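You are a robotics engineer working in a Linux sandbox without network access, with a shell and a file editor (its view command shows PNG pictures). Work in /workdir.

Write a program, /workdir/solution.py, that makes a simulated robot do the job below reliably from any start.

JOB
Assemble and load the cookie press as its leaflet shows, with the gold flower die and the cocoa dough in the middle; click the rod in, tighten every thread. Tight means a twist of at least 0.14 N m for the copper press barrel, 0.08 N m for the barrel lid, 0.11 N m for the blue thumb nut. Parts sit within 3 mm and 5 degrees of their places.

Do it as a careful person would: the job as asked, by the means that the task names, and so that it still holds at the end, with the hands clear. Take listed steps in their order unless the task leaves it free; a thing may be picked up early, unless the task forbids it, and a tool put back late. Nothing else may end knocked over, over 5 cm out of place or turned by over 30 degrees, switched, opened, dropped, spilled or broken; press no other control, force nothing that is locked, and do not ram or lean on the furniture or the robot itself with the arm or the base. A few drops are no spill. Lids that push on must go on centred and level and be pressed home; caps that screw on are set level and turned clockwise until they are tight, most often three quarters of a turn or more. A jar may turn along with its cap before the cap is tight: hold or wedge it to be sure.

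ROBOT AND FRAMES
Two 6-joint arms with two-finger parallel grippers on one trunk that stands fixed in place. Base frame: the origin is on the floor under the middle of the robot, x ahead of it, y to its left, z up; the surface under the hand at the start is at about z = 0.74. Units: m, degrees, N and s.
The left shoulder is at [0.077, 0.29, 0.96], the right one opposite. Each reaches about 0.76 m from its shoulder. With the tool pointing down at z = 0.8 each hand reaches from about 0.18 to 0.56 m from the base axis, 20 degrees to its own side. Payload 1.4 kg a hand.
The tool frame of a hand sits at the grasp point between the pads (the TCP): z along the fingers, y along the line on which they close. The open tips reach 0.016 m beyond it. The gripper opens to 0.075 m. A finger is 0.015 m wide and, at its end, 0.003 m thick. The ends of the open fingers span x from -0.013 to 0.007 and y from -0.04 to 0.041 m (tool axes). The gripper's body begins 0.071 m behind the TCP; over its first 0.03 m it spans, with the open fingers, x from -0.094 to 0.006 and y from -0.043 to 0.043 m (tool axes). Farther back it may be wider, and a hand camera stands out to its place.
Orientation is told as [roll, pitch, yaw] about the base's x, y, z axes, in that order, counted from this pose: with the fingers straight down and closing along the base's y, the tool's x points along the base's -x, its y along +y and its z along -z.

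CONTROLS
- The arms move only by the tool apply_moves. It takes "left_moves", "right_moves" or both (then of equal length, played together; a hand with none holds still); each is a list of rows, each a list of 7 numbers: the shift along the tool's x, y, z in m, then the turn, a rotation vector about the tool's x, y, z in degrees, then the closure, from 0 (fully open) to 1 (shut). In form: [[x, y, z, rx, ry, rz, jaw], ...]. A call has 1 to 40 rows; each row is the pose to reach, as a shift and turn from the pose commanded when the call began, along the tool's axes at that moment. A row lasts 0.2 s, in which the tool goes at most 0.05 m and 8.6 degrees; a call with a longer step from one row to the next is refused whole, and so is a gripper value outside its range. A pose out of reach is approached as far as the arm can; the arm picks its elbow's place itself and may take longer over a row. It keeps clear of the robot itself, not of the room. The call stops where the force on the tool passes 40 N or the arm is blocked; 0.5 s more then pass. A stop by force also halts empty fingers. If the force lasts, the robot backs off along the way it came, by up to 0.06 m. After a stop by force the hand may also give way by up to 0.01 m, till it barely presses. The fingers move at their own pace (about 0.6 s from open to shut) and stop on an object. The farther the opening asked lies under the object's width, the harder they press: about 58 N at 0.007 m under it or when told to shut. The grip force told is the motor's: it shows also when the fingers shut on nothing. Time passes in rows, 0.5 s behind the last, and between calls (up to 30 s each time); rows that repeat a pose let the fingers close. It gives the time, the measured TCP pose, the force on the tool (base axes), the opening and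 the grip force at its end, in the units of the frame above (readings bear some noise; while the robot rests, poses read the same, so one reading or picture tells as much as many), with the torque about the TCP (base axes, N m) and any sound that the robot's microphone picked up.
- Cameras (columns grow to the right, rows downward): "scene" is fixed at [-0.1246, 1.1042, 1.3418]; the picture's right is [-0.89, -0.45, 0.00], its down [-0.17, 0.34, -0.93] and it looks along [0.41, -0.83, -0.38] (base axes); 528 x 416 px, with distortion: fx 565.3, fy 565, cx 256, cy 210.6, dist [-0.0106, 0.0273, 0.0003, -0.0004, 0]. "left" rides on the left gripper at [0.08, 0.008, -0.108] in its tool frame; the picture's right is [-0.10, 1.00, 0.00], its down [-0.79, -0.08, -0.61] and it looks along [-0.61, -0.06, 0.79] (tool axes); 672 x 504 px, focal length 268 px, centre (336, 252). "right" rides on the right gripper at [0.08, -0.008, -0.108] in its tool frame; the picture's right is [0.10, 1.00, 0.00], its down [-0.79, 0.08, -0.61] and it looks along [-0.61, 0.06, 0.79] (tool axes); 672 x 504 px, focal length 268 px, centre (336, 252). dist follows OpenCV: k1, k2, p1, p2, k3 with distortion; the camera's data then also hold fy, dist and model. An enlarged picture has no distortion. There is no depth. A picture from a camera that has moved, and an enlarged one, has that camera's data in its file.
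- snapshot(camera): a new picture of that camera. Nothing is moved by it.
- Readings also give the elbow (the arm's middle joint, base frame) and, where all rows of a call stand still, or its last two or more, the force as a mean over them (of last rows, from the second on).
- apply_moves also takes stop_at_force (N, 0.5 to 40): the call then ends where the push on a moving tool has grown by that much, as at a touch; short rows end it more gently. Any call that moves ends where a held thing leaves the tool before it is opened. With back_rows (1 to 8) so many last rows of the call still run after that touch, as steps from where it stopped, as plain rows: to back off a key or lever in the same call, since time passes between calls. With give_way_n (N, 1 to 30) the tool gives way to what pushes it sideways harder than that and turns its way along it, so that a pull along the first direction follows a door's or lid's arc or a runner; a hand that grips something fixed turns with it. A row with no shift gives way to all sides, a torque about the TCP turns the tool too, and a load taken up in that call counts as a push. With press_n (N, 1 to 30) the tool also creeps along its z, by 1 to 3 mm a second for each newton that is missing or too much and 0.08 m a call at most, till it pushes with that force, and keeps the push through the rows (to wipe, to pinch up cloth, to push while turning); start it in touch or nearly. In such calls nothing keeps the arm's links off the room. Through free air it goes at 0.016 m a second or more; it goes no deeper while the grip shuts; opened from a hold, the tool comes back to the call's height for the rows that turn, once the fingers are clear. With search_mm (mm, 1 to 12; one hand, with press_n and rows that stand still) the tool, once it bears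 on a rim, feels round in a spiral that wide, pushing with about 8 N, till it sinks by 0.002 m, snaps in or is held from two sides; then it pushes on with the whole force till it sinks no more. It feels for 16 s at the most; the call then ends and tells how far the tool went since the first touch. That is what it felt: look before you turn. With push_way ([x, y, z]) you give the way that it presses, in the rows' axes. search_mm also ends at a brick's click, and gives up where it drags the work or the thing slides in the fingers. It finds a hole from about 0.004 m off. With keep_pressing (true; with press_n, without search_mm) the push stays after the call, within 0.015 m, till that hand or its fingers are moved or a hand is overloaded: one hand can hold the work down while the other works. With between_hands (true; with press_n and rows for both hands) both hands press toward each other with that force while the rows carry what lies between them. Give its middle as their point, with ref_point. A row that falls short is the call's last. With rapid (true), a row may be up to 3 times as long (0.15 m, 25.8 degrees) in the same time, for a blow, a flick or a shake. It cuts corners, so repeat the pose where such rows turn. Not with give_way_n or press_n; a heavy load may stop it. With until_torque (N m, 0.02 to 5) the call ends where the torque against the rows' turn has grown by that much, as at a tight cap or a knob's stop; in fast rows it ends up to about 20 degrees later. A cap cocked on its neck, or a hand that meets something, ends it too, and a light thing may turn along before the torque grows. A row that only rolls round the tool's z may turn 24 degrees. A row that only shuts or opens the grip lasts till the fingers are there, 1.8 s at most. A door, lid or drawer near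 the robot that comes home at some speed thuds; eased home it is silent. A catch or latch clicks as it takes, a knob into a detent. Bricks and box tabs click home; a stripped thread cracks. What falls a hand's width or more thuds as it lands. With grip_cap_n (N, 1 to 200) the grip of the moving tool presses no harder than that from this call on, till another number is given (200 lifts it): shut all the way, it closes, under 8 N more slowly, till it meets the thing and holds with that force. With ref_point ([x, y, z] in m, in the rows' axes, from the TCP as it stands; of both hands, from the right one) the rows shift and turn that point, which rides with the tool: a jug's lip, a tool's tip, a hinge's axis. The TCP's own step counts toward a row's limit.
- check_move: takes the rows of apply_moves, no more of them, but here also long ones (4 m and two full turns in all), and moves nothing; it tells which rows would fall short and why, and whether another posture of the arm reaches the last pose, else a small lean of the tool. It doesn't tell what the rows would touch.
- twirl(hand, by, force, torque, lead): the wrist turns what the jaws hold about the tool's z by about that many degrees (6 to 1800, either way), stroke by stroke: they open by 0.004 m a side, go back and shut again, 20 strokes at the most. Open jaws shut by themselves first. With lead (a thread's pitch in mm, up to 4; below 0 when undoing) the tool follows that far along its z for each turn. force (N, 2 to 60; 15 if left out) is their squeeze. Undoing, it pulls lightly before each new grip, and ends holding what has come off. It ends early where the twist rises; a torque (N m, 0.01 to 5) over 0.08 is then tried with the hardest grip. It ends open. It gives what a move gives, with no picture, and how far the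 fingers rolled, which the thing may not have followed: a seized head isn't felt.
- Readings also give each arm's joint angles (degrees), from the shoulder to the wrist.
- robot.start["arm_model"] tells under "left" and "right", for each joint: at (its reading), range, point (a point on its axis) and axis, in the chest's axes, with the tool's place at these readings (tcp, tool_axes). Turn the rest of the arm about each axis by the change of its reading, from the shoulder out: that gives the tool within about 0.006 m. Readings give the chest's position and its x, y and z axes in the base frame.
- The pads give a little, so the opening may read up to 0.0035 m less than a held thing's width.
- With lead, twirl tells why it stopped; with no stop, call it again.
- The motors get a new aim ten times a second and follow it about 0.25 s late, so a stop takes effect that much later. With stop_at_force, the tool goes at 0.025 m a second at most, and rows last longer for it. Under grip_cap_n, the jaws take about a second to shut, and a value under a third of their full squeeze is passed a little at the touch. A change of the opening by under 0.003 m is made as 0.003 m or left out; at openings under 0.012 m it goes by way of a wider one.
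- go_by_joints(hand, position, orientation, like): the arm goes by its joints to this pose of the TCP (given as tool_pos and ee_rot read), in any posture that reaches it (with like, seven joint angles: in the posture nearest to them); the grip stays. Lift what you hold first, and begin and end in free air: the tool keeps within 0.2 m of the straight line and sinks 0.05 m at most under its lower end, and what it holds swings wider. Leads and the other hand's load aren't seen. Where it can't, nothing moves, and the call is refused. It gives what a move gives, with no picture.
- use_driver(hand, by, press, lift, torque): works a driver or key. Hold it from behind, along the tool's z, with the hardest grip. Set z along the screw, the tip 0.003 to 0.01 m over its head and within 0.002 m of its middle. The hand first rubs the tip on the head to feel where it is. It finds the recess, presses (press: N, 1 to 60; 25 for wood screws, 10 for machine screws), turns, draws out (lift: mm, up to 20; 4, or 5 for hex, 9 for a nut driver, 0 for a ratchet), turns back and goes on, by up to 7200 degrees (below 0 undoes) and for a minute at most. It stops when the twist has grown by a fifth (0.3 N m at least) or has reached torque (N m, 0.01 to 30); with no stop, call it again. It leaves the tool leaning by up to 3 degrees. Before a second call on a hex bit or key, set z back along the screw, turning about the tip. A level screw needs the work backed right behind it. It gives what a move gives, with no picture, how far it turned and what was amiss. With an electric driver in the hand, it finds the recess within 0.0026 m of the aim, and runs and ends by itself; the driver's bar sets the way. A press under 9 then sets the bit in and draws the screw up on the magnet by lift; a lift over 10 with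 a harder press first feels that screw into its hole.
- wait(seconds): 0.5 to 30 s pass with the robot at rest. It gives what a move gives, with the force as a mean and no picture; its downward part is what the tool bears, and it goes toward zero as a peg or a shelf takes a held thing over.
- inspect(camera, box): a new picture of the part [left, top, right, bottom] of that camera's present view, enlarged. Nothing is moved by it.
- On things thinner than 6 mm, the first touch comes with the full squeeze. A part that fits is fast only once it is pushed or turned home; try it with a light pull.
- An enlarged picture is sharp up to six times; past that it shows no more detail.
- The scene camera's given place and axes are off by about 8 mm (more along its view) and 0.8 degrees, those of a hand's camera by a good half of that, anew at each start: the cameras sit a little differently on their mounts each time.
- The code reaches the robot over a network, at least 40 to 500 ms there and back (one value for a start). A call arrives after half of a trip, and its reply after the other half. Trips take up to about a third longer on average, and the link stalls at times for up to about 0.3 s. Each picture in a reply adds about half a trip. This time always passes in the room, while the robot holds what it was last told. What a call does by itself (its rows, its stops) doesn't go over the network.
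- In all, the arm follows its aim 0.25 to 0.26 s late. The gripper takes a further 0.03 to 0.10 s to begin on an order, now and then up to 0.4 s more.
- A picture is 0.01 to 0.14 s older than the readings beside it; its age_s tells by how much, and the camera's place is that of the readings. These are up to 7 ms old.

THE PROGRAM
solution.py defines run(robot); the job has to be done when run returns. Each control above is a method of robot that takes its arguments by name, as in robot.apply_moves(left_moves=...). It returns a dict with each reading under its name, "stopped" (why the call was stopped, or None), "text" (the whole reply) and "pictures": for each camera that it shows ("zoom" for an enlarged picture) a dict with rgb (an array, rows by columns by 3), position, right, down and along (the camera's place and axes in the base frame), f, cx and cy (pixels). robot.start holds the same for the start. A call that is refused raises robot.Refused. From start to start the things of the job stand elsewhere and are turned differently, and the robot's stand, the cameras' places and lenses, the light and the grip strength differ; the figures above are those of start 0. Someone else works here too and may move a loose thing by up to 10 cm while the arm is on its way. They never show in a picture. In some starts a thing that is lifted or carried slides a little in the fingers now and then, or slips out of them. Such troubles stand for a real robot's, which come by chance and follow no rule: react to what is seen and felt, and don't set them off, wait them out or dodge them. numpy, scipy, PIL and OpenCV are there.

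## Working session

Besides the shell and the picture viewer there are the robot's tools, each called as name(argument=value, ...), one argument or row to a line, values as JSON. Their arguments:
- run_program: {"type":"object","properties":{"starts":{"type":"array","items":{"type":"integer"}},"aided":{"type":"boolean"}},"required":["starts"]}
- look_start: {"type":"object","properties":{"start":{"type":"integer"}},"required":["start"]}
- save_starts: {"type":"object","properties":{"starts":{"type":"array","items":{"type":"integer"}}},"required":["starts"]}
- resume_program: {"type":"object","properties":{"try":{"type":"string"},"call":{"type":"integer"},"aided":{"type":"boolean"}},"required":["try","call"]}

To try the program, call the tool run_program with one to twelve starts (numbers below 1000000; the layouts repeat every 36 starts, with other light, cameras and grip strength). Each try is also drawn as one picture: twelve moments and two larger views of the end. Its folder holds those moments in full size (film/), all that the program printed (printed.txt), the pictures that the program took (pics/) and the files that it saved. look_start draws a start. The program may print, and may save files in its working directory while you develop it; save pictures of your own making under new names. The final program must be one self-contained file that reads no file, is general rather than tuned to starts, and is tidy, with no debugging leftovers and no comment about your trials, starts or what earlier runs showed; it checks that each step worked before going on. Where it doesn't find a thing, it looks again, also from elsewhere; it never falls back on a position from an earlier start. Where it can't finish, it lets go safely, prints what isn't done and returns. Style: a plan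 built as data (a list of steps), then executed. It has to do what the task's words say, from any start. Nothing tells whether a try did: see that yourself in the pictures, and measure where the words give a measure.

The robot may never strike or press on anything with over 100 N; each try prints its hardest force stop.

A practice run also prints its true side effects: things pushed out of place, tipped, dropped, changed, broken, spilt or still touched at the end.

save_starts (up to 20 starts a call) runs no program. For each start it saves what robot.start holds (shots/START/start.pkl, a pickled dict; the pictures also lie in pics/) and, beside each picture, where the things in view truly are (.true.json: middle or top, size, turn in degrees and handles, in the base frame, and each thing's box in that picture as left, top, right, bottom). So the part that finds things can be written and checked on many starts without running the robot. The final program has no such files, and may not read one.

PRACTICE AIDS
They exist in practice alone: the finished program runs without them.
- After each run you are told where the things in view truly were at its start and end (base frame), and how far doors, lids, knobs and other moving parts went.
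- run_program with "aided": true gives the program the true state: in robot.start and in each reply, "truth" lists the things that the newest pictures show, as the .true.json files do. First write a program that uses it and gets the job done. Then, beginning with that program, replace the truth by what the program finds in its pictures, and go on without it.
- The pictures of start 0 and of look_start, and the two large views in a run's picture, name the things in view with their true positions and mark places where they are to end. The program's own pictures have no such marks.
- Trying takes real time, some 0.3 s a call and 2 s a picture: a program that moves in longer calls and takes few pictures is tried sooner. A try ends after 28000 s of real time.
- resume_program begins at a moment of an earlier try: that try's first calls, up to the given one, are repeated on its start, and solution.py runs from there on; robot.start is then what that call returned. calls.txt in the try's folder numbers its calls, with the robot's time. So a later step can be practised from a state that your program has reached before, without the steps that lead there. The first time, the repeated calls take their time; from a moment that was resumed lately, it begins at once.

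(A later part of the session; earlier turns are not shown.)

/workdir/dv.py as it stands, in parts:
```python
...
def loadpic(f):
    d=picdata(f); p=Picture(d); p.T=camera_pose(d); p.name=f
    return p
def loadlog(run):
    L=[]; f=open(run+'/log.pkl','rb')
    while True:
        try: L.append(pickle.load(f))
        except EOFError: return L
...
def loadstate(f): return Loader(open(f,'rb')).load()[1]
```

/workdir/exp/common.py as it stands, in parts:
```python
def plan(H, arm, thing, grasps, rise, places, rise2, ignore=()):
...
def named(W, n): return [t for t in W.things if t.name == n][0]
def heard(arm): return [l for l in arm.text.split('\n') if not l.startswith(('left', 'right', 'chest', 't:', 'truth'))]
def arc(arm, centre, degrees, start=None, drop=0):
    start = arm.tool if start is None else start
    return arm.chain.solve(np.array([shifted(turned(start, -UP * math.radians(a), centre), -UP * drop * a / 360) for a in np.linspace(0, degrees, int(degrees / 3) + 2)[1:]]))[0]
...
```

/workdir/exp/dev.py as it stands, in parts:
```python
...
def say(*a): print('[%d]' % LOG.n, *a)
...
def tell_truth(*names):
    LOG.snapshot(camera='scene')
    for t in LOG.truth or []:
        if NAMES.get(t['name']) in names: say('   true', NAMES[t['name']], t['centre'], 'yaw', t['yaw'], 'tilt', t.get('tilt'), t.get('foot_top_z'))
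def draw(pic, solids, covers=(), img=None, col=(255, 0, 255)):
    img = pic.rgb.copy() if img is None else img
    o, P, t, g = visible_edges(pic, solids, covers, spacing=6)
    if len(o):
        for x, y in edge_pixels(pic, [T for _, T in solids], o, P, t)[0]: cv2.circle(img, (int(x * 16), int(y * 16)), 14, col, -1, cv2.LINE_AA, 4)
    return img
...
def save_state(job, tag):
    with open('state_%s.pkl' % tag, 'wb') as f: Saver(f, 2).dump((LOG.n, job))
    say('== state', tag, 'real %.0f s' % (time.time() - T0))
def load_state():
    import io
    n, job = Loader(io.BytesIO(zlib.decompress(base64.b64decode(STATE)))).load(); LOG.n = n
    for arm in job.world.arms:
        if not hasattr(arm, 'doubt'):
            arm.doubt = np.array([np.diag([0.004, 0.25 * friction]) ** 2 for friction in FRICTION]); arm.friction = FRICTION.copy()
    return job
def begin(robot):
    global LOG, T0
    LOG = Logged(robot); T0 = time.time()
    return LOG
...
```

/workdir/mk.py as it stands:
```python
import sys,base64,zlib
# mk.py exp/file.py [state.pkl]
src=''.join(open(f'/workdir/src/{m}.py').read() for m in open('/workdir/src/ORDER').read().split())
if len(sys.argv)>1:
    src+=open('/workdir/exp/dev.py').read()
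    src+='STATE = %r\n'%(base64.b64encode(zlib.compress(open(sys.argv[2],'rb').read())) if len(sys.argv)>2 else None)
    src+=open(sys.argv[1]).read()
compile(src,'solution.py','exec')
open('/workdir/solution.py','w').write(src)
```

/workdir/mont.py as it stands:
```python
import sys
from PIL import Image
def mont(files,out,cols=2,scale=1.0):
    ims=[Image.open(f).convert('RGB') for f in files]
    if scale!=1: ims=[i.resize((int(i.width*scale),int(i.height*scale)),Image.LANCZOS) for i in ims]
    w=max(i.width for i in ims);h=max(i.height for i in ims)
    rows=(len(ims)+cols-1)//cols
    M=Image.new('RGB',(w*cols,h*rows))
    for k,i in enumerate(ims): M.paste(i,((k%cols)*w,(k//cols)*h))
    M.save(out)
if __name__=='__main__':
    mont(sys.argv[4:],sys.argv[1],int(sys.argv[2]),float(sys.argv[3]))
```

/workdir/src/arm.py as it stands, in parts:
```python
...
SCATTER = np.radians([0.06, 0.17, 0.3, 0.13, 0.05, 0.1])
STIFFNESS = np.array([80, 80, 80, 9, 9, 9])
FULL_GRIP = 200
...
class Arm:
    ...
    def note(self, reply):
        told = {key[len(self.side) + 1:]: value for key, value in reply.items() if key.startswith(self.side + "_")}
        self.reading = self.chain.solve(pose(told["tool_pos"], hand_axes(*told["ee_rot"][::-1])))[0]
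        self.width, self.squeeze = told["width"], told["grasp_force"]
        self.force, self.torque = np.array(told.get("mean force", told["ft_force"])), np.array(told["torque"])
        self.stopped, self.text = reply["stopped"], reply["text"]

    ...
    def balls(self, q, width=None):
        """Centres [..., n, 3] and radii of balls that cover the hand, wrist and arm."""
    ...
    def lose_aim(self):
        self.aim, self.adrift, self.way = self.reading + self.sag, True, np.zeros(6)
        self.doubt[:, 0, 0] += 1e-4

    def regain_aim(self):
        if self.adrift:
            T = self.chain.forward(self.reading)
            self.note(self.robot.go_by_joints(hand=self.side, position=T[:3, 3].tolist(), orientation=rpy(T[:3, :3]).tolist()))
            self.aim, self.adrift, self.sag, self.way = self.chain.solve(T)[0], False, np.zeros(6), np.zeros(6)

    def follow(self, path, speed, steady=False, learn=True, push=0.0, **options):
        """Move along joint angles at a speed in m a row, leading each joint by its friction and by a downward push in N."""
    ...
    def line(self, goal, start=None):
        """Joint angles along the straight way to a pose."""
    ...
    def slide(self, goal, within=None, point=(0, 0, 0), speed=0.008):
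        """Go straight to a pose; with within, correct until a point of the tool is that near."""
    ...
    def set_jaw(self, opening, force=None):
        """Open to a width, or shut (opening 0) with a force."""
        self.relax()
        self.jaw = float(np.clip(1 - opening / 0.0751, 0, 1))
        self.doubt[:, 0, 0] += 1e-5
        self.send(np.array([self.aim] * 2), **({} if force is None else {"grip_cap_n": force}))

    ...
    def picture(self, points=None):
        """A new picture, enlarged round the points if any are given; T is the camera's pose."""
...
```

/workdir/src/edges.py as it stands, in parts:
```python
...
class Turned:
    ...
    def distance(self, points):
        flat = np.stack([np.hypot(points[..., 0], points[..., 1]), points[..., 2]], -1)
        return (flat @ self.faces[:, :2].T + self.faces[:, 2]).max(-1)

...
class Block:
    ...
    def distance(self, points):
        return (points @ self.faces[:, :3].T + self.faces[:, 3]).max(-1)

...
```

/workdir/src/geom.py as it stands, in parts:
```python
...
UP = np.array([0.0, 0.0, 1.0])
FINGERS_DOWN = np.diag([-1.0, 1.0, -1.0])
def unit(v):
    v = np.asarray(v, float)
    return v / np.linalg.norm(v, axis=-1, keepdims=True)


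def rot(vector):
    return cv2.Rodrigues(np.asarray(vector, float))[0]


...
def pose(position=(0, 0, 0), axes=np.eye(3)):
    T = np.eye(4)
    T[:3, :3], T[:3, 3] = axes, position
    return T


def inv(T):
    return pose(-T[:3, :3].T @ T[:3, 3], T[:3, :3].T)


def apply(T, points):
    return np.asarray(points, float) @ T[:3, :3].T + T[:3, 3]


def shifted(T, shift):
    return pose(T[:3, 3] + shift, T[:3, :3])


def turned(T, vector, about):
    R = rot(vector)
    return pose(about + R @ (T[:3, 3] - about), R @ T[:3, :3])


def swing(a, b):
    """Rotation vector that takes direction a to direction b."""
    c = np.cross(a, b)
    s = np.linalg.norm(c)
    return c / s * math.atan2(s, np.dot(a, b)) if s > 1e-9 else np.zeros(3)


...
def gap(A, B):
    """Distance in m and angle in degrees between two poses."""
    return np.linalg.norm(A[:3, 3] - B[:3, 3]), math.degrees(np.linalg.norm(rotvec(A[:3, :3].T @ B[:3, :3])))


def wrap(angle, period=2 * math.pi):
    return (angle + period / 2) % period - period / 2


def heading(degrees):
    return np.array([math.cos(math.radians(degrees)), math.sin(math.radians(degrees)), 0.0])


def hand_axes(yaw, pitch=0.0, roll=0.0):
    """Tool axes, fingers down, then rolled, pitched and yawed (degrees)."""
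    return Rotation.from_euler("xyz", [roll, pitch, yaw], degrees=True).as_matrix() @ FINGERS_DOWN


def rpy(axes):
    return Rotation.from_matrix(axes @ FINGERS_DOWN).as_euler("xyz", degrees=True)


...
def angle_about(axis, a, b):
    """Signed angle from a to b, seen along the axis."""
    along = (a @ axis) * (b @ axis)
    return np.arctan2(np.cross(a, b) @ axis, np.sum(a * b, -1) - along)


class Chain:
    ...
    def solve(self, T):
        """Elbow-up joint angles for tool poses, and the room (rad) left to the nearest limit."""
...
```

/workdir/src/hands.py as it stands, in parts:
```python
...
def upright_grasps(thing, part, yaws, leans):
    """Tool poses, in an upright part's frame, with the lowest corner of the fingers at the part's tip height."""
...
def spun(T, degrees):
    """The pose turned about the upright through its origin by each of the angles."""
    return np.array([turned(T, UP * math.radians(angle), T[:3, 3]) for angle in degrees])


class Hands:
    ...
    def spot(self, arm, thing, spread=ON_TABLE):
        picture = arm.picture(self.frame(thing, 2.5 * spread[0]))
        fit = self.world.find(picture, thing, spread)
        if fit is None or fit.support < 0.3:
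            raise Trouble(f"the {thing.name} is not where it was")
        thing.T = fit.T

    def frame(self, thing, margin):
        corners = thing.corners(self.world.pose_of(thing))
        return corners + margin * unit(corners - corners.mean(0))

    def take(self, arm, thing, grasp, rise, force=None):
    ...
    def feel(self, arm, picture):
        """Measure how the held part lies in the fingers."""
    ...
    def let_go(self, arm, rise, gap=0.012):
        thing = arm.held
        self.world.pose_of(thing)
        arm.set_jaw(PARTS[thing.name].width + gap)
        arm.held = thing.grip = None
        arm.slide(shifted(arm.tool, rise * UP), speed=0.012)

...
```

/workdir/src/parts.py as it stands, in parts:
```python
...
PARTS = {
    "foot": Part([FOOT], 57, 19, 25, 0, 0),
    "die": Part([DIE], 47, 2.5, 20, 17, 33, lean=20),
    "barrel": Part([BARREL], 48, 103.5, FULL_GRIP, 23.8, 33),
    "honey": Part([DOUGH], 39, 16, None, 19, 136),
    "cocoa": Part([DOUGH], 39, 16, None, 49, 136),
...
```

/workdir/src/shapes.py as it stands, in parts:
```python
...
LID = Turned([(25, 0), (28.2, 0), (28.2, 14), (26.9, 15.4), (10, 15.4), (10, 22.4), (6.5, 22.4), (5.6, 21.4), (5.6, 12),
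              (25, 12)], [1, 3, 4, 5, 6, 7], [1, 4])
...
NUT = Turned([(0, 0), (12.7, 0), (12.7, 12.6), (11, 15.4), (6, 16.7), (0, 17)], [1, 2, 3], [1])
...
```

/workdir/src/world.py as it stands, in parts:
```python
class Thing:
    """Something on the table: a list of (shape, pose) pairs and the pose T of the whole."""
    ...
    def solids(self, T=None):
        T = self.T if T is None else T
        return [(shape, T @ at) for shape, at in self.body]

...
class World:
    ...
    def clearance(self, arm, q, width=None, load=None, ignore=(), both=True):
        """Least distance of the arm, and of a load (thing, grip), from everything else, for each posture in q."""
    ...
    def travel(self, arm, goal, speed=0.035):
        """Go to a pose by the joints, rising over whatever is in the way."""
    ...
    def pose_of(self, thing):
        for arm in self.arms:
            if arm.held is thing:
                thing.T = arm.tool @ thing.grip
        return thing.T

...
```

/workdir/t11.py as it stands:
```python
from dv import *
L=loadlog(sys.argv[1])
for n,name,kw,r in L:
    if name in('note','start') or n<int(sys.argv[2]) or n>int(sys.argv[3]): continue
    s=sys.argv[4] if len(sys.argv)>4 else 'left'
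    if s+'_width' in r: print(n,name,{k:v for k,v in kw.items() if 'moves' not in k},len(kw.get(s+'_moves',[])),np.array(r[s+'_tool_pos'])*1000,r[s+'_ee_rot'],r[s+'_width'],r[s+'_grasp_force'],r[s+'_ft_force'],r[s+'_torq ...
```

View /workdir/v/a.png

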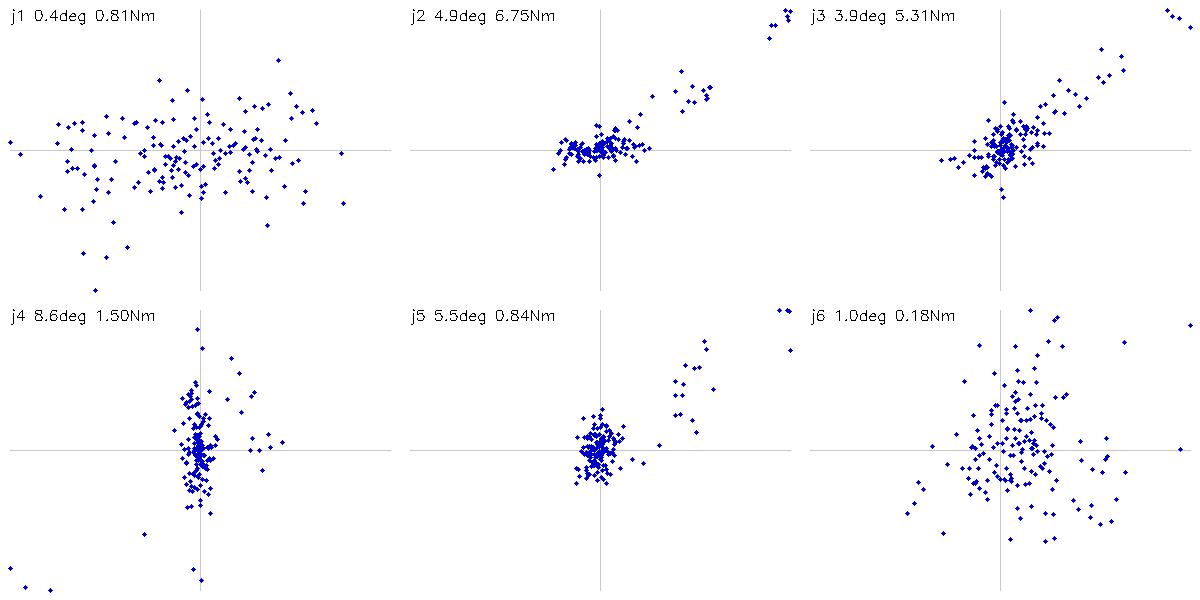

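```bash
cd /workdir && sed -i 's/STIFFNESS = np.array(\[80, 80, 80, 9, 9, 9\])/STIFFNESS = np.array([80, 80, 80, 10, 10, 10])/' src/arm.py
cat > t22.py <<'E'
from dv import *
H=loadstate('runs/044_start0/state_lidon.pkl'); W=H.world; L,R=W.left,W.right; W.things=[]
print(np.degrees(L.chain.low),np.degrees(L.chain.high),L.base,R.base)
for site in [(0.346,0.185),(0.30,0.10),(0.36,0.30),(0.28,0.2),(0.36,0.1)]:
    c=np.array([*site,0.74]); w=c-L.base; az=math.degrees(math.atan2(w[1],w[0])); w2=c-R.base; az2=math.degrees(math.atan2(w2[1],w2[0]))
    nut=Thing('nut',[NUT],pose(c+0.203*UP))
    G=nut.T@upright_grasps(nut,PARTS['nut'],az+np.arange(-108,109,12),(0,)); q,room=L.chain.solve(G)
    A,ra=L.balls(q,0.041); print(site,'d %.2f %.2f'%(np.linalg.norm(w[:2]),np.linalg.norm(w2[:2])),'nut room %.0f'%np.degrees(room.min()))
    for roll in (0,90,-90):
      for phi in (70,80,90,100):
        out=[]
        for dy in (-40,-20,0,20,40):
            ax=hand_axes(az2+dy,-phi)@rot([0,0,math.radians(roll)])
            T=pose(c+0.197*UP-0.034*heading(az2+dy)-ax@[0.001,0,0.010],ax); q2,r2=R.chain.solve(T)
            B,rb=R.balls(q2,0.02 if roll==0 else 0.012)
            d=(np.linalg.norm(A[:,:,None]-B,axis=-1)-ra[:,None]-rb).min((1,2))
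            out.append('%4.0f/%3.0f/%3.0f'%(np.degrees(r2),d.min()*1000,W.clearance(R,q2[None],0.02,both=False)[0]*1000))
        print('   roll',roll,'phi',phi,' '.join(out))
E
python3 t22.py
```

```text
[-148.  -88.    2.  -88.    2. -118.] [173. 118. 175.  88. 178. 118.] [0.06 0.3  0.  ] [ 0.06 -0.3   0.  ]
(0.346, 0.185) d 0.31 0.56 nut room 13
   roll 0 phi 70   37/-12/ -6   59/-16/ 26   54/-15/ 75   59/-17/129   37/-16/140
   roll 0 phi 80   32/-14/  2   42/-13/ 33   38/-14/ 80   42/-14/114   32/-13/114
   roll 0 phi 90   26/ -6/ 14   19/ -6/ 43   17/ -8/ 58   19/ -8/ 90   26/ -7/ 90
   roll 0 phi 100   -2/  6/ 23   -2/  4/ 23   -3/  4/ 56   -2/  4/ 69   -2/  4/ 69
   roll 90 phi 70    3/  6/ 55   19/  6/ 61   30/  6/ 61   42/  6/ 61   33/  6/110
   roll 90 phi 80   14/  5/ 33   23/  5/ 38   28/  5/ 39   35/  5/ 55   28/  5/111
   roll 90 phi 90   12/  6/  8    7/  6/ 16    8/  6/ 16   14/  6/ 54   25/  6/111
   roll 90 phi 100  -12/  7/-13  -12/  7/ -7  -10/  7/ 12   -5/  7/ 55   -1/  7/105
   roll -90 phi 70   33/  6/ 34   42/  6/ 34   30/  6/ 44   19/  6/ 77    3/  6/110
   roll -90 phi 80   28/  5/ 29   35/  5/ 27   28/  5/ 38   23/  5/ 77   14/  5/111
   roll -90 phi 90   25/  6/  8   14/  6/  8    8/  6/ 20    7/  6/ 77   12/  6/112
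   roll -90 phi 100   -1/  7/-22   -5/  7/-22  -10/  7/ 21  -12/  7/ 77  -12/  7/109
(0.3, 0.1) d 0.31 0.47 nut room 13
   roll 0 phi 70   34/-14/-21   36/-17/-21   31/-17/ 28   36/-16/ 85   34/-17/124
   roll 0 phi 80   27/-12/-44   28/-14/-14   23/-14/ 32   28/-13/ 82   27/-14/114
   roll 0 phi 90   15/ -7/-32    9/ -8/ -4    6/ -8/ 39    9/ -7/ 77   15/ -8/ 90
   roll 0 phi 100  -21/  4/-16  -18/  4/  9  -20/  4/ 23  -18/  4/ 69  -21/  4/ 69
   roll 90 phi 70   -1/  6/ 34   19/  6/ 37   25/  6/ 61   36/  6/ 61   29/  6/ 63
   roll 90 phi 80   12/  5/ 16   18/  5/ 33   17/  5/ 39   26/  5/ 39   23/  5/ 64
   roll 90 phi 90   -2/  6/  8   -9/  6/  8   -9/  6/ 16   -0/  6/ 16   11/  6/ 64
   roll 90 phi 100  -33/  7/-22  -33/  7/-12  -30/  7/ -7  -24/  7/  8  -22/  7/ 64
   roll -90 phi 70   29/  6/ 33   36/  6/ 34   25/  6/ 34   19/  6/ 34   -1/  6/ 66
   roll -90 phi 80   23/  5/ 16   26/  5/ 16   17/  5/ 16   18/  5/ 30   12/  5/ 65
   roll -90 phi 90   11/  6/ -1   -0/  6/ -1   -9/  6/ -0  -10/  6/ 30   -2/  6/ 65
   roll -90 phi 100  -22/  7/-22  -24/  7/-22  -30/  7/-22  -33/  7/ 31  -33/  7/ 65
(0.36, 0.3) d 0.30 0.67 nut room 14
   roll 0 phi 70   40/ -8/ 13   63/-14/ 48   71/-17/100   63/-15/140   40/-17/140
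   roll 0 phi 80   35/  2/ 21   55/-14/ 55   51/-14/ 89   55/-13/114   35/-14/114
   roll 0 phi 90   33/  9/ 33   35/ -7/ 53   32/ -7/ 85   35/ -7/ 90   33/ -8/ 90
   roll 0 phi 100   19/ 10/ 23   16/  4/ 24   14/  4/ 69   16/  4/ 69   19/  4/ 69
   roll 90 phi 70    5/  5/ 55   20/  6/ 61   30/  6/ 61   40/  6/ 80   36/  6/136
   roll 90 phi 80   16/  5/ 38   24/  5/ 39   29/  5/ 39   34/  5/ 79   32/  5/137
   roll 90 phi 90   28/  6/  8   24/  6/ 16   25/  6/ 32   28/  6/ 79   28/  6/138
   roll 90 phi 100    9/  7/ -0    8/  7/  6   10/  7/ 33   16/  7/ 79   13/  7/107
   roll -90 phi 70   36/-21/ 40   40/  6/ 43   30/  6/ 64   20/  6/ 97    5/  6/132
   roll -90 phi 80   32/ -7/ 33   34/  5/ 33   29/  5/ 46   24/  5/ 97   16/  5/133
   roll -90 phi 90   28/  6/  8   28/  6/  8   25/  6/ 45   24/  6/ 97   28/  6/134
   roll -90 phi 100   13/  7/-22   16/  7/ -1   10/  7/ 46    8/  7/ 97    9/  7/110
(0.28, 0.2) d 0.24 0.55 nut room 16
   roll 0 phi 70   37/-17/-21   55/-14/-21   50/-17/ 29   55/-17/ 79   37/-16/119
   roll 0 phi 80   31/-14/-47   40/-12/-19   37/-14/ 32   40/-14/ 79   31/-13/114
   roll 0 phi 90   24/ -4/-44   17/ -7/-10   15/ -8/ 37   17/ -8/ 79   24/ -7/ 90
   roll 0 phi 100   -5/  5/-29   -5/  4/  2   -6/  4/ 23   -5/  4/ 69   -5/  4/ 69
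   roll 90 phi 70    2/  6/ 32   19/  6/ 34   31/  6/ 61   42/  6/ 61   33/  6/ 64
   roll 90 phi 80   14/  5/ 16   23/  5/ 30   26/  5/ 39   34/  5/ 39   28/  5/ 66
   roll 90 phi 90   10/  6/  3    4/  6/  8    5/  6/ 16   12/  6/ 16   22/  6/ 67
   roll 90 phi 100  -16/  7/-22  -15/  7/-11  -13/  7/ -7   -8/  7/  7   -5/  7/ 66
   roll -90 phi 70   33/  6/ 32   42/  6/ 32   31/  6/ 34   19/  6/ 34    2/  6/ 61
   roll -90 phi 80   28/  5/ 16   34/  5/ 16   26/  5/ 16   23/  5/ 26   14/  5/ 61
   roll -90 phi 90   22/  6/ -1   12/  6/ -1    5/  6/ -1    4/  6/ 22   10/  6/ 60
   roll -90 phi 100   -5/  7/-22   -8/  7/-22  -13/  7/-22  -15/  7/ 22  -16/  7/ 59
(0.36, 0.1) d 0.36 0.50 nut room 8
   roll 0 phi 70   35/-14/  2   44/-17/ 28   39/-17/ 72   44/-16/124   35/-17/140
   roll 0 phi 80   29/-11/ 11   36/-14/ 35   31/-14/ 77   36/-13/114   29/-14/114
   roll 0 phi 90   19/ -7/ 23   12/ -7/ 46   10/ -7/ 54   12/ -7/ 90   18/ -8/ 90
   roll 0 phi 100  -14/  4/ 23  -13/  5/ 23  -14/  4/ 50  -13/  4/ 69  -14/  4/ 69
   roll 90 phi 70    1/  6/ 55   19/  6/ 61   31/  6/ 61   43/  6/ 61   31/  6/106
   roll 90 phi 80   13/  5/ 33   21/  5/ 38   20/  5/ 39   29/  5/ 53   25/  5/106
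   roll 90 phi 90    3/  6/  8   -3/  6/ 16   -3/  6/ 16    5/  6/ 53   15/  6/106
   roll 90 phi 100  -25/  7/-10  -25/  7/ -0  -23/  7/ 17  -17/  7/ 53  -15/  7/102
   roll -90 phi 70   31/  6/ 47   43/  6/ 39   31/  6/ 51   19/  6/ 77    1/  6/113
   roll -90 phi 80   25/  5/ 33   29/  5/ 33   20/  5/ 38   21/  5/ 75   13/  5/114
   roll -90 phi 90   15/  6/  8    5/  6/  8   -3/  6/ 18   -3/  6/ 74    3/  6/114
   roll -90 phi 100  -15/  7/-22  -17/  7/-17  -23/  7/ 19  -25/  7/ 75  -25/  7/107
```

```bash
cd /workdir && tail -3 runs/045_start0/calls.txt && cat exp/common.py > exp/m24.py && cat >> exp/m24.py <<'E'
def over_rod(H, arm, thing, press, rod, D, heights, yaw=None):
    W = H.world
    side = unit((D @ inv(thing.grip))[:3, 1] * [1, 1, 0]) if thing.name == 'handle' else unit((D @ inv(thing.grip))[:3, 0] * [1, 1, 0])
    W.travel(arm, shifted(D, 0.006 * UP - 0.028 * side) @ inv(thing.grip))
    H.feel(arm, arm.picture(H.frame(thing, 0.005)))
    H.spot(arm, rod, np.array([.003, .003, .001, .02, .02, .15]))
    top = apply(rod.T, [0, 0, 0.094]); say('top', (top - press.T[:3, 3]) * 1000, 'yaw', rpy(rod.T[:3, :3] @ FINGERS_DOWN))
    R = W.pose_of(thing)[:3, :3]; R = rot(swing(R[:, 2], UP)) @ R
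    if yaw: R = rot(UP * wrap(angle_about(UP, R[:, 0], rod.T[:3, 0]), math.pi / 2)) @ R
    at = lambda h: pose(top + (h - 0.213) * UP, R) @ inv(thing.grip)
    arm.slide(at(0.219)); arm.slide(at(0.2165), within=0.0006, point=thing.grip[:3, 3])
    for h in heights:
        arm.follow(np.vstack([arm.line(at(h))]), 0.002, learn=False)
        miss = (W.pose_of(thing)[:3, 3] - (at(h) @ thing.grip)[:3, 3]) * 1000
        say('h %.1f' % (h * 1000), miss, arm.force, heard(arm))
        if arm.force[2] > 3.2: break
    arm.picture(H.frame(thing, 0.01))
def run(robot):
    robot = begin(robot); H = load_state(); W = H.world; arm = W.left; LOG.n = 526
    arm.note(robot.wait(seconds=0.5)); arm.jaw = 0; arm.lose_aim(); arm.regain_aim()
    press, rod, lid, h = [named(W, n) for n in ('foot', 'rod', 'lid', 'handle')]; Y = range(0, 360, 15)
    press.T = pose([0.3505, 0.1795, 0.742]); press.body.append((LID, pose([0, 0, 0.1245]))); W.things.remove(lid); W.things.remove(named(W, 'piston'))
    rod.T = pose(apply(press.T, [0, 0, 0.119]), rot(UP * math.radians(111)))
    part = PARTS['handle']
    G, D = plan(H, arm, h, upright_grasps(h, part, (0, 180), (-10, 0, 10, 20, 30)), 0.035, spun(pose(apply(press.T, [0, 0, 0.215]), rod.T[:3, :3]), (0, 90, 180, 270)), 0.01)
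    H.take(arm, h, G, 0.035); say('width', arm.width, arm.squeeze, heard(arm))
    arm.slide(shifted(arm.tool, 0.04 * UP))
    over_rod(H, arm, h, press, rod, D, np.arange(0.213, 0.195, -0.002), True)
    tell_truth('handle', 'rod')
    H.let_go(arm, 0.035, 0.014); h.T = pose(apply(press.T, [0, 0, 0.191]), h.T[:3, :3]); H.spot(arm, h, np.array([.002, .002, .003, .02, .02, .05])); tell_truth('handle', 'rod', 'foot')
    save_state(H, 'handle')
E
python3 mk.py exp/m24.py runs/045_start0/state_lidtight.pkl
```

```text
523 862.0 s snapshot
524 863.4 s apply_moves
525 868.0 s apply_moves
```

resume_program(
  try="045_start0",
  call=525,
  aided=true,
)

```text
start 0: the program crashed; ended at 893 s after 14 calls; force stops 0; side effects: cp handle is still touched; picture: runs/049_start0/film.png
truly, at the start (base frame, m): cookie press foot middle [0.433, 0.132, 0.756], turned 97.0 degrees; flower die middle [0.393, 0.33, 0.763], turned -88.0 degrees; honey dough round middle [0.402, -0.089, 0.759], turned -92.0 degrees; cocoa dough round middle [0.342, -0.051, 0.759], turned -92.0 degrees; honey dough round middle [0.34, -0.122, 0.759], turned -92.0 degrees; press piston middle [0.25, 0.153, 0.753], turned 9.0 degrees; press handle middle [0.322, 0.085, 0.746], turned 58.0 degrees; copper press barrel middle [0.524, 0.199, 0.765], turned -90.0 degrees; piston rod middle [0.506, -0.034, 0.795], turned -83.0 degrees; barrel lid middle [0.543, 0.08, 0.751], turned -148.0 degrees; blue thumb nut middle [0.255, 0.093, 0.748], turned -69.0 degrees; dough plate middle [0.362, -0.088, 0.746], turned -92.0 degrees; star die middle [0.313, 0.327, 0.763], turned -88.0 degrees; rod holder middle [0.506, -0.034, 0.756], turned -83.0 degrees; die holder middle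 [0.393, 0.33, 0.75], turned -88.0 degrees; ribbon die middle [0.473, 0.334, 0.763], turned -88.0 degrees
truly, at the end (base frame, m): cookie press foot middle [0.375, 0.173, 0.756], turned -46.0 degrees; flower die middle [0.375, 0.173, 0.76], turned 92.0 degrees; honey dough round middle [0.374, 0.174, 0.775], turned -147.0 degrees; cocoa dough round middle [0.375, 0.173, 0.804], turned -164.0 degrees; honey dough round middle [0.374, 0.172, 0.834], turned -155.0 degrees; press piston middle [0.374, 0.173, 0.861], turned -58.0 degrees; press handle middle [0.355, 0.159, 0.968], turned 22.0 degrees; copper press barrel middle [0.375, 0.173, 0.82], turned 112.0 degrees; piston rod middle [0.374, 0.173, 0.906], turned 120.0 degrees; barrel lid middle [0.375, 0.173, 0.876], turned 158.0 degrees; blue thumb nut middle [0.255, 0.093, 0.748], turned -69.0 degrees; star die middle [0.313, 0.327, 0.763], turned -88.0 degrees; die holder middle [0.393, 0.33, 0.75], turned -88.0 degrees; ribbon die middle [0.473, 0.334, 0.763], turned -88.0 degrees; rod holder middle [0.505, -0.035, 0.756], turned -83.0 degrees; dough plate middle [0.361, -0.088, 0.746], turned -92.0 degrees
[528] plan handle 10.11 [  0. -30.  58.] [  0. -30.  21.]
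[530]   find handle sup 0.79 seen 317 shift [ 2.19 -3.02  0.15] turn [-0.51  0.42 -0.59]
[536] width 0.0192 27.5 []
[539]   find handle sup 0.75 seen 196 shift [ 2.18  0.77 -0.95] turn [ 0.33 -0.23  0.15]
[540]   find rod sup 0.10 seen 170 shift [ 1.54 -1.28  0.08] turn [ 0.54  0.39 -0.14]
Traceback (most recent call last):
  File "solution.py", line 1169, in run
    over_rod(H, arm, h, press, rod, D, np.arange(0.213, 0.195, -0.002), True)
    ~~~~~~~~^^^^^^^^^^^^^^^^^^^^^^^^^^^^^^^^^^^^^^^^^^^^^^^^^^^^^^^^^^^^^^^^^
  File "solution.py", line 1147, in over_rod
    H.spot(arm, rod, np.array([.003, .003, .001, .02, .02, .15]))
    ~~~~~~^^^^^^^^^^^^^^^^^^^^^^^^^^^^^^^^^^^^^^^^^^^^^^^^^^^^^^^
  File "solution.py", line 946, in spot
    raise Trouble(f"the {thing.name} is not where it was")
<run_path>.Trouble: the rod is not where it was
```

```bash
cd /workdir && python3 t11.py runs/049_start0 526 541 | cut -c1-170; python3 mont.py v/a.png 3 0.62 runs/049_start0/fit_530.jpg runs/049_start0/fit_539.jpg $(ls runs/049_start0/film/* | sed -n '3p;6p;8p;11p'); ls runs/049_start0/film
```

```text
527 wait {'seconds': 0.5} 0 [353.6 172.5 965.7] [1.5, -3.9, 17.4] 0.0725 0.1 [-2.2, -0.1, -0.4] [-0.06, 0.01, -0.02] None []
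528 go_by_joints {'hand': 'left', 'position': [0.35359688499060987, 0.17250005407534413, 0.9656998694578578], 'orientation': [1.4999999993046502, -3.8999999994604755, 17.
529 apply_moves {} 27 [319.4  86.2 792.6] [-1.0, -31.7, 60.4] 0.0374 0.1 [0.6, -0.2, 1.9] [0.01, 0.06, -0.03] None ["left joints allow a turn about the tool's z of: [240.
531 apply_moves {} 8 [323.5  84.2 760.8] [-0.9, -31.1, 59.5] 0.0374 0.0 [-0.8, 0.4, 1.3] [0.01, -0.04, 0.02] None ["left joints allow a turn about the tool's z of: [230.0
532 apply_moves {} 1 [324.3  81.9 761.9] [-1.4, -30.7, 60.4] 0.0374 0.0 [1.8, -1.0, -1.7] [0.03, 0.0, -0.04] None ["left joints allow a turn about the tool's z of: [240.0
533 apply_moves {} 1 [323.6  81.9 760.9] [-1.1, -30.8, 59.7] 0.0374 0.0 [-0.6, 0.9, 1.2] [0.0, 0.0, 0.01] None ["left joints allow a turn about the tool's z of: [230.0, 0
534 apply_moves {} 1 [323.8  82.6 761. ] [-0.9, -30.7, 59.6] 0.0374 0.0 [0.1, 1.2, -0.3] [0.03, -0.04, -0.01] None ["left joints allow a turn about the tool's z of: [230.
535 apply_moves {} 1 [324.8  81.8 761.5] [-1.2, -30.6, 59.8] 0.0374 0.0 [0.0, -1.9, -1.5] [0.02, -0.04, 0.03] None ["left joints allow a turn about the tool's z of: [230.
536 apply_moves {'grip_cap_n': 30} 2 [324.1  81.9 761.2] [-1.1, -30.7, 59.7] 0.0192 27.5 [-0.7, 1.1, 0.1] [0.0, -0.02, 0.02] None ["left joints allow a turn about the too
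537 apply_moves {} 9 [326.1  80.2 801.1] [-1.5, -30.5, 59.9] 0.0192 27.4 [0.0, 0.5, -1.4] [-0.01, 0.03, 0.02] None ["left joints allow a turn about the tool's z of: [230.
538 apply_moves {} 19 [354.4 160.  981.5] [0.5, -30.6, 23.3] 0.0192 27.5 [-0.5, -0.6, -0.9] [0.02, 0.0, 0.02] None ["left joints allow a turn about the tool's z of: [180.
00_0s.png
01_35s.png
02_91s.png
03_124s.png
04_157s.png
05_216s.png
06_276s.png
07_381s.png
08_472s.png
09_589s.png
10_808s.png
11_893s.png
```

View /workdir/v/a.png

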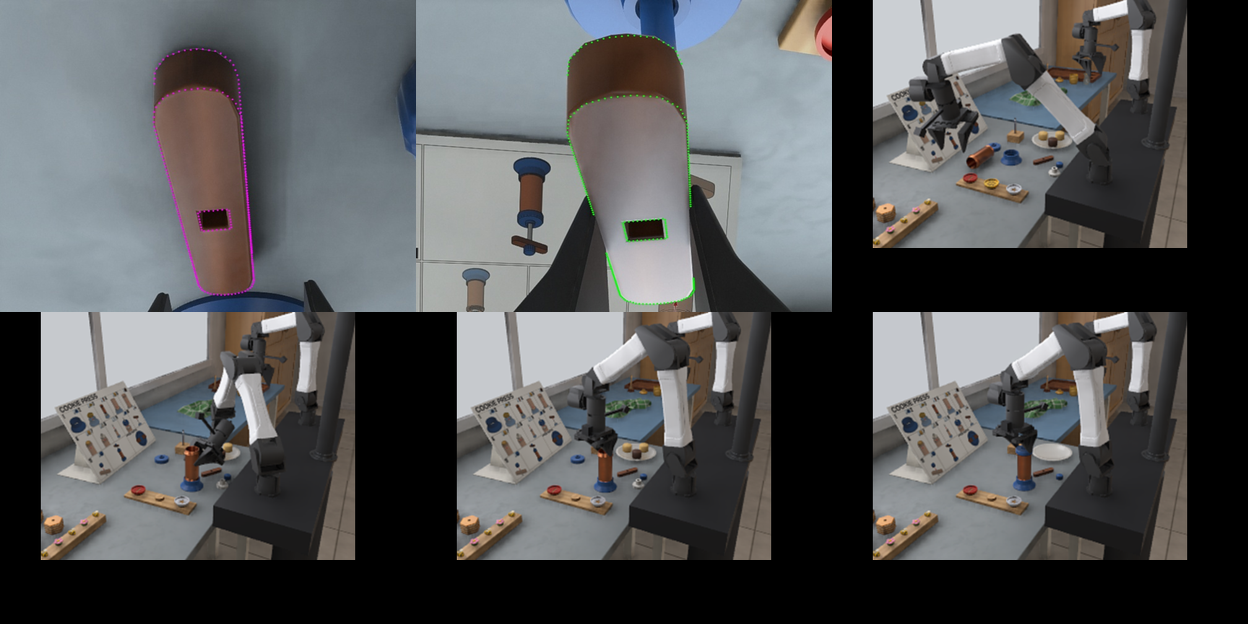

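```bash
cd /workdir && cat > t23.py <<'E'
from dv import *
H=loadstate('runs/045_start0/state_lidtight.pkl'); W=H.world; a=W.left
nm=lambda n:[t for t in W.things if t.name==n][0]
press,rod=nm('foot'),nm('rod'); press.T=pose([0.3505,0.1795,0.742]); press.body.append((LID,pose([0,0,0.1245]))); rod.T=pose(apply(press.T,[0,0,.119])); W.things=[press,rod]; a.held=None
L=loadlog('runs/049_start0')
for n,name,tag,d in L:
    if name=='note' and tag=='send' and n in (529,531,537,538):
        q=np.vstack([d['q0'],d['aims']])+a.offsets; q=np.vstack([np.linspace(p,r,4)[1:] for p,r in zip(q,q[1:])])
        c,r=a.balls(q,0.0374 if n<535 else 0.02); dd=np.minimum(press.distance(c),rod.distance(c))-r
        print(n,(dd.min(1)*1000).round()[::2],dd.argmin(1)[::6])
    if name=='note' and tag=='find' and d['n']==530:
        f=sorted(glob.glob('runs/049_start0/pics/*zoom.png'))[0]; p=loadpic(f)
        img=draw(p,press.solids(inv(d['C'])@press.T)); img=draw(p,press.solids(inv(d['C'])@shifted(press.T,[0.029,-0.012,0])),img=img,col=(0,255,0)); Image.fromarray(img).save('v/a.png')
E
python3 t23.py
```

```text
529 [ 3.  6. 11. 17. 24. 33. 44. 55. 68. 70. 61. 54. 47. 40. 32. 31. 26. 24. 27. 30. 31. 36. 32. 37. 31. 35. 37. 30. 32. 35. 38. 41. 40. 39. 36. 30. 24. 19. 16. 15. 15.] [ 0  0  0  0  0  1  3 11 14 15 15 15 15 15]
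531 [15. 14. 14. 13. 13. 13. 13. 13. 13. 13. 13. 13.] [15 15 15 15]
537 [18. 20. 20. 20. 20. 20. 20. 20. 20. 21. 24. 25. 27. 27.] [15 15 15 15 15]
538 [23. 27. 30. 35. 40. 39. 37. 35. 32. 29. 28. 31. 37. 34. 33. 37. 33. 36. 32. 31. 27. 25. 22. 21. 22. 22. 21. 21. 21.] [15 15 15 15 14 11  8  3  0  0]
```

View /workdir/v/a.png

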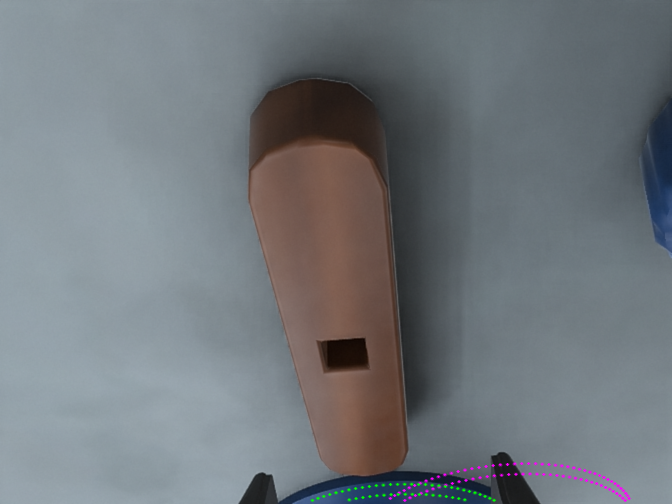

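```bash
cd /workdir
sed -i "s/    part = PARTS\['handle'\]/    arm.slide(shifted(arm.tool, 0.03 * UP)); H.spot(arm, press); rod.T[:3, 3] = apply(press.T, [0, 0, 0.119]); part = PARTS['handle']/; s/(-10, 0, 10, 20, 30)/(-10, 0, 10, 20)/" exp/m24.py && python3 mk.py exp/m24.py runs/045_start0/state_lidtight.pkl
```

```text
(no output)
```

resume_program(
  try="045_start0",
  call=525,
  aided=true,
)

```text
start 0: the program crashed; ended at 873 s after 4 calls; force stops 0; side effects: none; picture: runs/050_start0/film.png
truly, at the start (base frame, m): cookie press foot middle [0.433, 0.132, 0.756], turned 97.0 degrees; flower die middle [0.393, 0.33, 0.763], turned -88.0 degrees; honey dough round middle [0.402, -0.089, 0.759], turned -92.0 degrees; cocoa dough round middle [0.342, -0.051, 0.759], turned -92.0 degrees; honey dough round middle [0.34, -0.122, 0.759], turned -92.0 degrees; press piston middle [0.25, 0.153, 0.753], turned 9.0 degrees; press handle middle [0.322, 0.085, 0.746], turned 58.0 degrees; copper press barrel middle [0.524, 0.199, 0.765], turned -90.0 degrees; piston rod middle [0.506, -0.034, 0.795], turned -83.0 degrees; barrel lid middle [0.543, 0.08, 0.751], turned -148.0 degrees; blue thumb nut middle [0.255, 0.093, 0.748], turned -69.0 degrees; dough plate middle [0.362, -0.088, 0.746], turned -92.0 degrees; star die middle [0.313, 0.327, 0.763], turned -88.0 degrees; rod holder middle [0.506, -0.034, 0.756], turned -83.0 degrees; die holder middle [0.393, 0.33, 0.75], turned -88.0 degrees; ribbon die middle [0.473, 0.334, 0.763], turned -88.0 degrees
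truly, at the end (base frame, m): cookie press foot middle [0.375, 0.173, 0.756], turned -46.0 degrees; press handle middle [0.322, 0.085, 0.746], turned 58.0 degrees; copper press barrel middle [0.375, 0.173, 0.82], turned 112.0 degrees; piston rod middle [0.374, 0.173, 0.906], turned 120.0 degrees; barrel lid middle [0.375, 0.173, 0.876], turned 158.0 degrees; blue thumb nut middle [0.255, 0.093, 0.748], turned -69.0 degrees; star die middle [0.313, 0.327, 0.763], turned -88.0 degrees; die holder middle [0.393, 0.33, 0.75], turned -88.0 degrees; ribbon die middle [0.473, 0.334, 0.763], turned -88.0 degrees; rod holder middle [0.505, -0.035, 0.756], turned -83.0 degrees; dough plate middle [0.361, -0.088, 0.746], turned -92.0 degrees; cookie press leaflet middle [0.75, 0.137, 0.873], turned -85.0 degrees; sugar bee middle [0.495, 0.51, 0.764], turned 0.0 degrees
[530]   find foot sup 0.17 seen 854 shift [ 4.06 -7.29  0.36] turn [ 0.07  0.   -0.  ]
Traceback (most recent call last):
  File "solution.py", line 1165, in run
    arm.slide(shifted(arm.tool, 0.03 * UP)); H.spot(arm, press); rod.T[:3, 3] = apply(press.T, [0, 0, 0.119]); part = PARTS['handle']
                                             ~~~~~~^^^^^^^^^^^^
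  File "solution.py", line 946, in spot
    raise Trouble(f"the {thing.name} is not where it was")
<run_path>.Trouble: the foot is not where it was
```

```bash
cd /workdir
sed -i "s/pose(\[0.3505, 0.1795, 0.742\])/pose([0.379, 0.167, 0.742])/; s/math.radians(111)/math.radians(120)/" exp/m24.py && python3 mk.py exp/m24.py runs/045_start0/state_lidtight.pkl
```

```text
(no output)
```

resume_program(
  try="045_start0",
  call=525,
  aided=true,
)

```text
start 0: the program ran to its end; ended at 926 s after 40 calls; force stops 0; side effects: none; picture: runs/051_start0/film.png
truly, at the start (base frame, m): cookie press foot middle [0.433, 0.132, 0.756], turned 97.0 degrees; flower die middle [0.393, 0.33, 0.763], turned -88.0 degrees; honey dough round middle [0.402, -0.089, 0.759], turned -92.0 degrees; cocoa dough round middle [0.342, -0.051, 0.759], turned -92.0 degrees; honey dough round middle [0.34, -0.122, 0.759], turned -92.0 degrees; press piston middle [0.25, 0.153, 0.753], turned 9.0 degrees; press handle middle [0.322, 0.085, 0.746], turned 58.0 degrees; copper press barrel middle [0.524, 0.199, 0.765], turned -90.0 degrees; piston rod middle [0.506, -0.034, 0.795], turned -83.0 degrees; barrel lid middle [0.543, 0.08, 0.751], turned -148.0 degrees; blue thumb nut middle [0.255, 0.093, 0.748], turned -69.0 degrees; dough plate middle [0.362, -0.088, 0.746], turned -92.0 degrees; star die middle [0.313, 0.327, 0.763], turned -88.0 degrees; rod holder middle [0.506, -0.034, 0.756], turned -83.0 degrees; die holder middle [0.393, 0.33, 0.75], turned -88.0 degrees; ribbon die middle [0.473, 0.334, 0.763], turned -88.0 degrees
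truly, at the end (base frame, m): cookie press foot middle [0.375, 0.173, 0.756], turned -46.0 degrees; press handle middle [0.374, 0.173, 0.938], turned -60.0 degrees; copper press barrel middle [0.375, 0.173, 0.82], turned 112.0 degrees; piston rod middle [0.374, 0.173, 0.906], turned 120.0 degrees; barrel lid middle [0.375, 0.173, 0.876], turned 158.0 degrees; blue thumb nut middle [0.255, 0.093, 0.748], turned -69.0 degrees; star die middle [0.313, 0.327, 0.763], turned -88.0 degrees; die holder middle [0.393, 0.33, 0.75], turned -88.0 degrees; ribbon die middle [0.473, 0.334, 0.763], turned -88.0 degrees; rod holder middle [0.505, -0.035, 0.756], turned -83.0 degrees; dough plate middle [0.361, -0.088, 0.746], turned -92.0 degrees; cookie press leaflet middle [0.75, 0.137, 0.873], turned -85.0 degrees; sugar bee middle [0.495, 0.51, 0.764], turned 0.0 degrees
[530]   find foot sup 0.83 seen 944 shift [-3.67 -0.13  0.31] turn [-0.04  0.52 -0.  ]
[530] plan handle 7.03 [ -0. -20.  58.] [ -0. -20. -60.]
[532]   find handle sup 0.84 seen 309 shift [ 3.57 -3.3  -0.86] turn [-0.11  0.65 -0.6 ]
[540] width 0.0192 27.7 []
[543]   find handle sup 0.75 seen 195 shift [ 0.56 -1.11  0.  ] turn [ 0.07  0.13 -0.24]
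[544]   find rod sup 0.90 seen 166 shift [ 2.7  -0.19 -0.36] turn [-0.53  0.24 -0.78]
[544] top [  4.02   0.42 212.64] yaw [  0.47   0.34 119.22]
[551] h 213.0 [0.38 0.78 2.7 ] [ 1.1 -0.2 -0.1] []
[552] h 211.0 [-0.34 -0.53  1.18] [-0.4  0.   0.1] []
[553] h 209.0 [0.03 0.76 2.7 ] [ 1.6 -1.1  1. ] []
[554] h 207.0 [-0.49 -0.26  0.48] [-0.3  0.   0.4] []
[555] h 205.0 [0.3  0.64 2.09] [ 2.1 -1.3  0.5] []
[556] h 203.0 [-0.5  -0.81  0.49] [1.5 0.  0.5] []
[557] h 201.0 [-0.35  0.52  0.05] [-0.3  0.   1.5] []
[558] h 199.0 [-0.98 -0.33  2.69] [ 1.3 -0.6  0.4] []
[559] h 197.0 [-0.11  0.62  0.02] [ 1.5 -0.9  1.7] []
[561]    true handle [0.373, 0.174, 0.944] yaw -60.0 tilt 0 [0.937, 0.95]
[561]    true rod [0.374, 0.174, 0.907] yaw 120.0 tilt 1 [0.859, 0.954]
[565]   find handle sup 0.84 seen 241 shift [ 1.8  -0.19 -1.41] turn [ 0.16  0.66 -0.02]
[566]    true foot [0.375, 0.173, 0.756] yaw -46.0 tilt 0 [0.74, 0.773]
[566]    true handle [0.374, 0.173, 0.938] yaw -60.0 tilt 0 [0.931, 0.944]
[566]    true rod [0.374, 0.173, 0.906] yaw 120.0 tilt 0 [0.859, 0.953]
[566] == state handle real 58 s
```

```bash
cd /workdir
tail -2 runs/051_start0/calls.txt; sed -n '/^def over_rod/,/^def run/p' exp/m24.py | sed '$d' >> exp/common.py
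cat exp/common.py > exp/m25.py && cat >> exp/m25.py <<'E'
def run(robot):
    robot = begin(robot); H = load_state(); W = H.world; arm = W.left; B = W.right
    press, rod, h, nut = [named(W, n) for n in ('foot', 'rod', 'handle', 'nut')]; Y = range(0, 360, 15)
    H.spot(arm, press); H.spot(arm, h, np.array([.003, .003, .002, .01, .01, .1])); h.T = pose(h.T[:3, 3], rot(swing(h.T[:3, 2], UP)) @ h.T[:3, :3])
    G = upright_grasps(h, PARTS['handle'], (0, 180), (0,)); G = G[np.argmin([gap(h.T @ g, arm.tool)[1] for g in G])]
    arm.slide(shifted(h.T @ G, 0.03 * UP)); arm.slide(shifted(h.T @ G, 0.002 * UP), within=0.001); arm.set_jaw(0, 15); say(arm.force)
    arm.follow(arc(arm, h.T[:3, 3], 28), 0.01); say(arm.force); arm.set_jaw(0.04); arm.slide(shifted(arm.tool, 0.04 * UP))
    h.T = turned(h.T, -UP * math.radians(28), h.T[:3, 3]); rod.T = turned(rod.T, -UP * math.radians(28), rod.T[:3, 3])
    part = PARTS['nut']
    G, D = plan(H, arm, nut, upright_grasps(nut, part, Y, (0, 10, 20)), 0.035, spun(shifted(press.T, 0.215 * UP), Y), 0.01)
    H.take(arm, nut, G, 0.035); say('width', arm.width, arm.squeeze, heard(arm))
    arm.slide(shifted(arm.tool, 0.04 * UP))
    over_rod(H, arm, nut, press, rod, D, np.arange(0.213, 0.204, -0.002))
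    tell_truth('nut', 'rod')
    H.let_go(arm, 0.035, 0.014); nut.T = pose(apply(press.T, [0, 0, 0.207])); H.spot(arm, nut, np.array([.002, .002, .003, .03, .03, .01])); tell_truth('nut', 'handle')
    say((nut.T[:3, 3] - press.T[:3, 3]) * 1000)
    save_state(H, 'nuton')
E
python3 mk.py exp/m25.py runs/051_start0/state_handle.pkl
```

```text
564 925.4 s inspect
565 925.7 s snapshot
```

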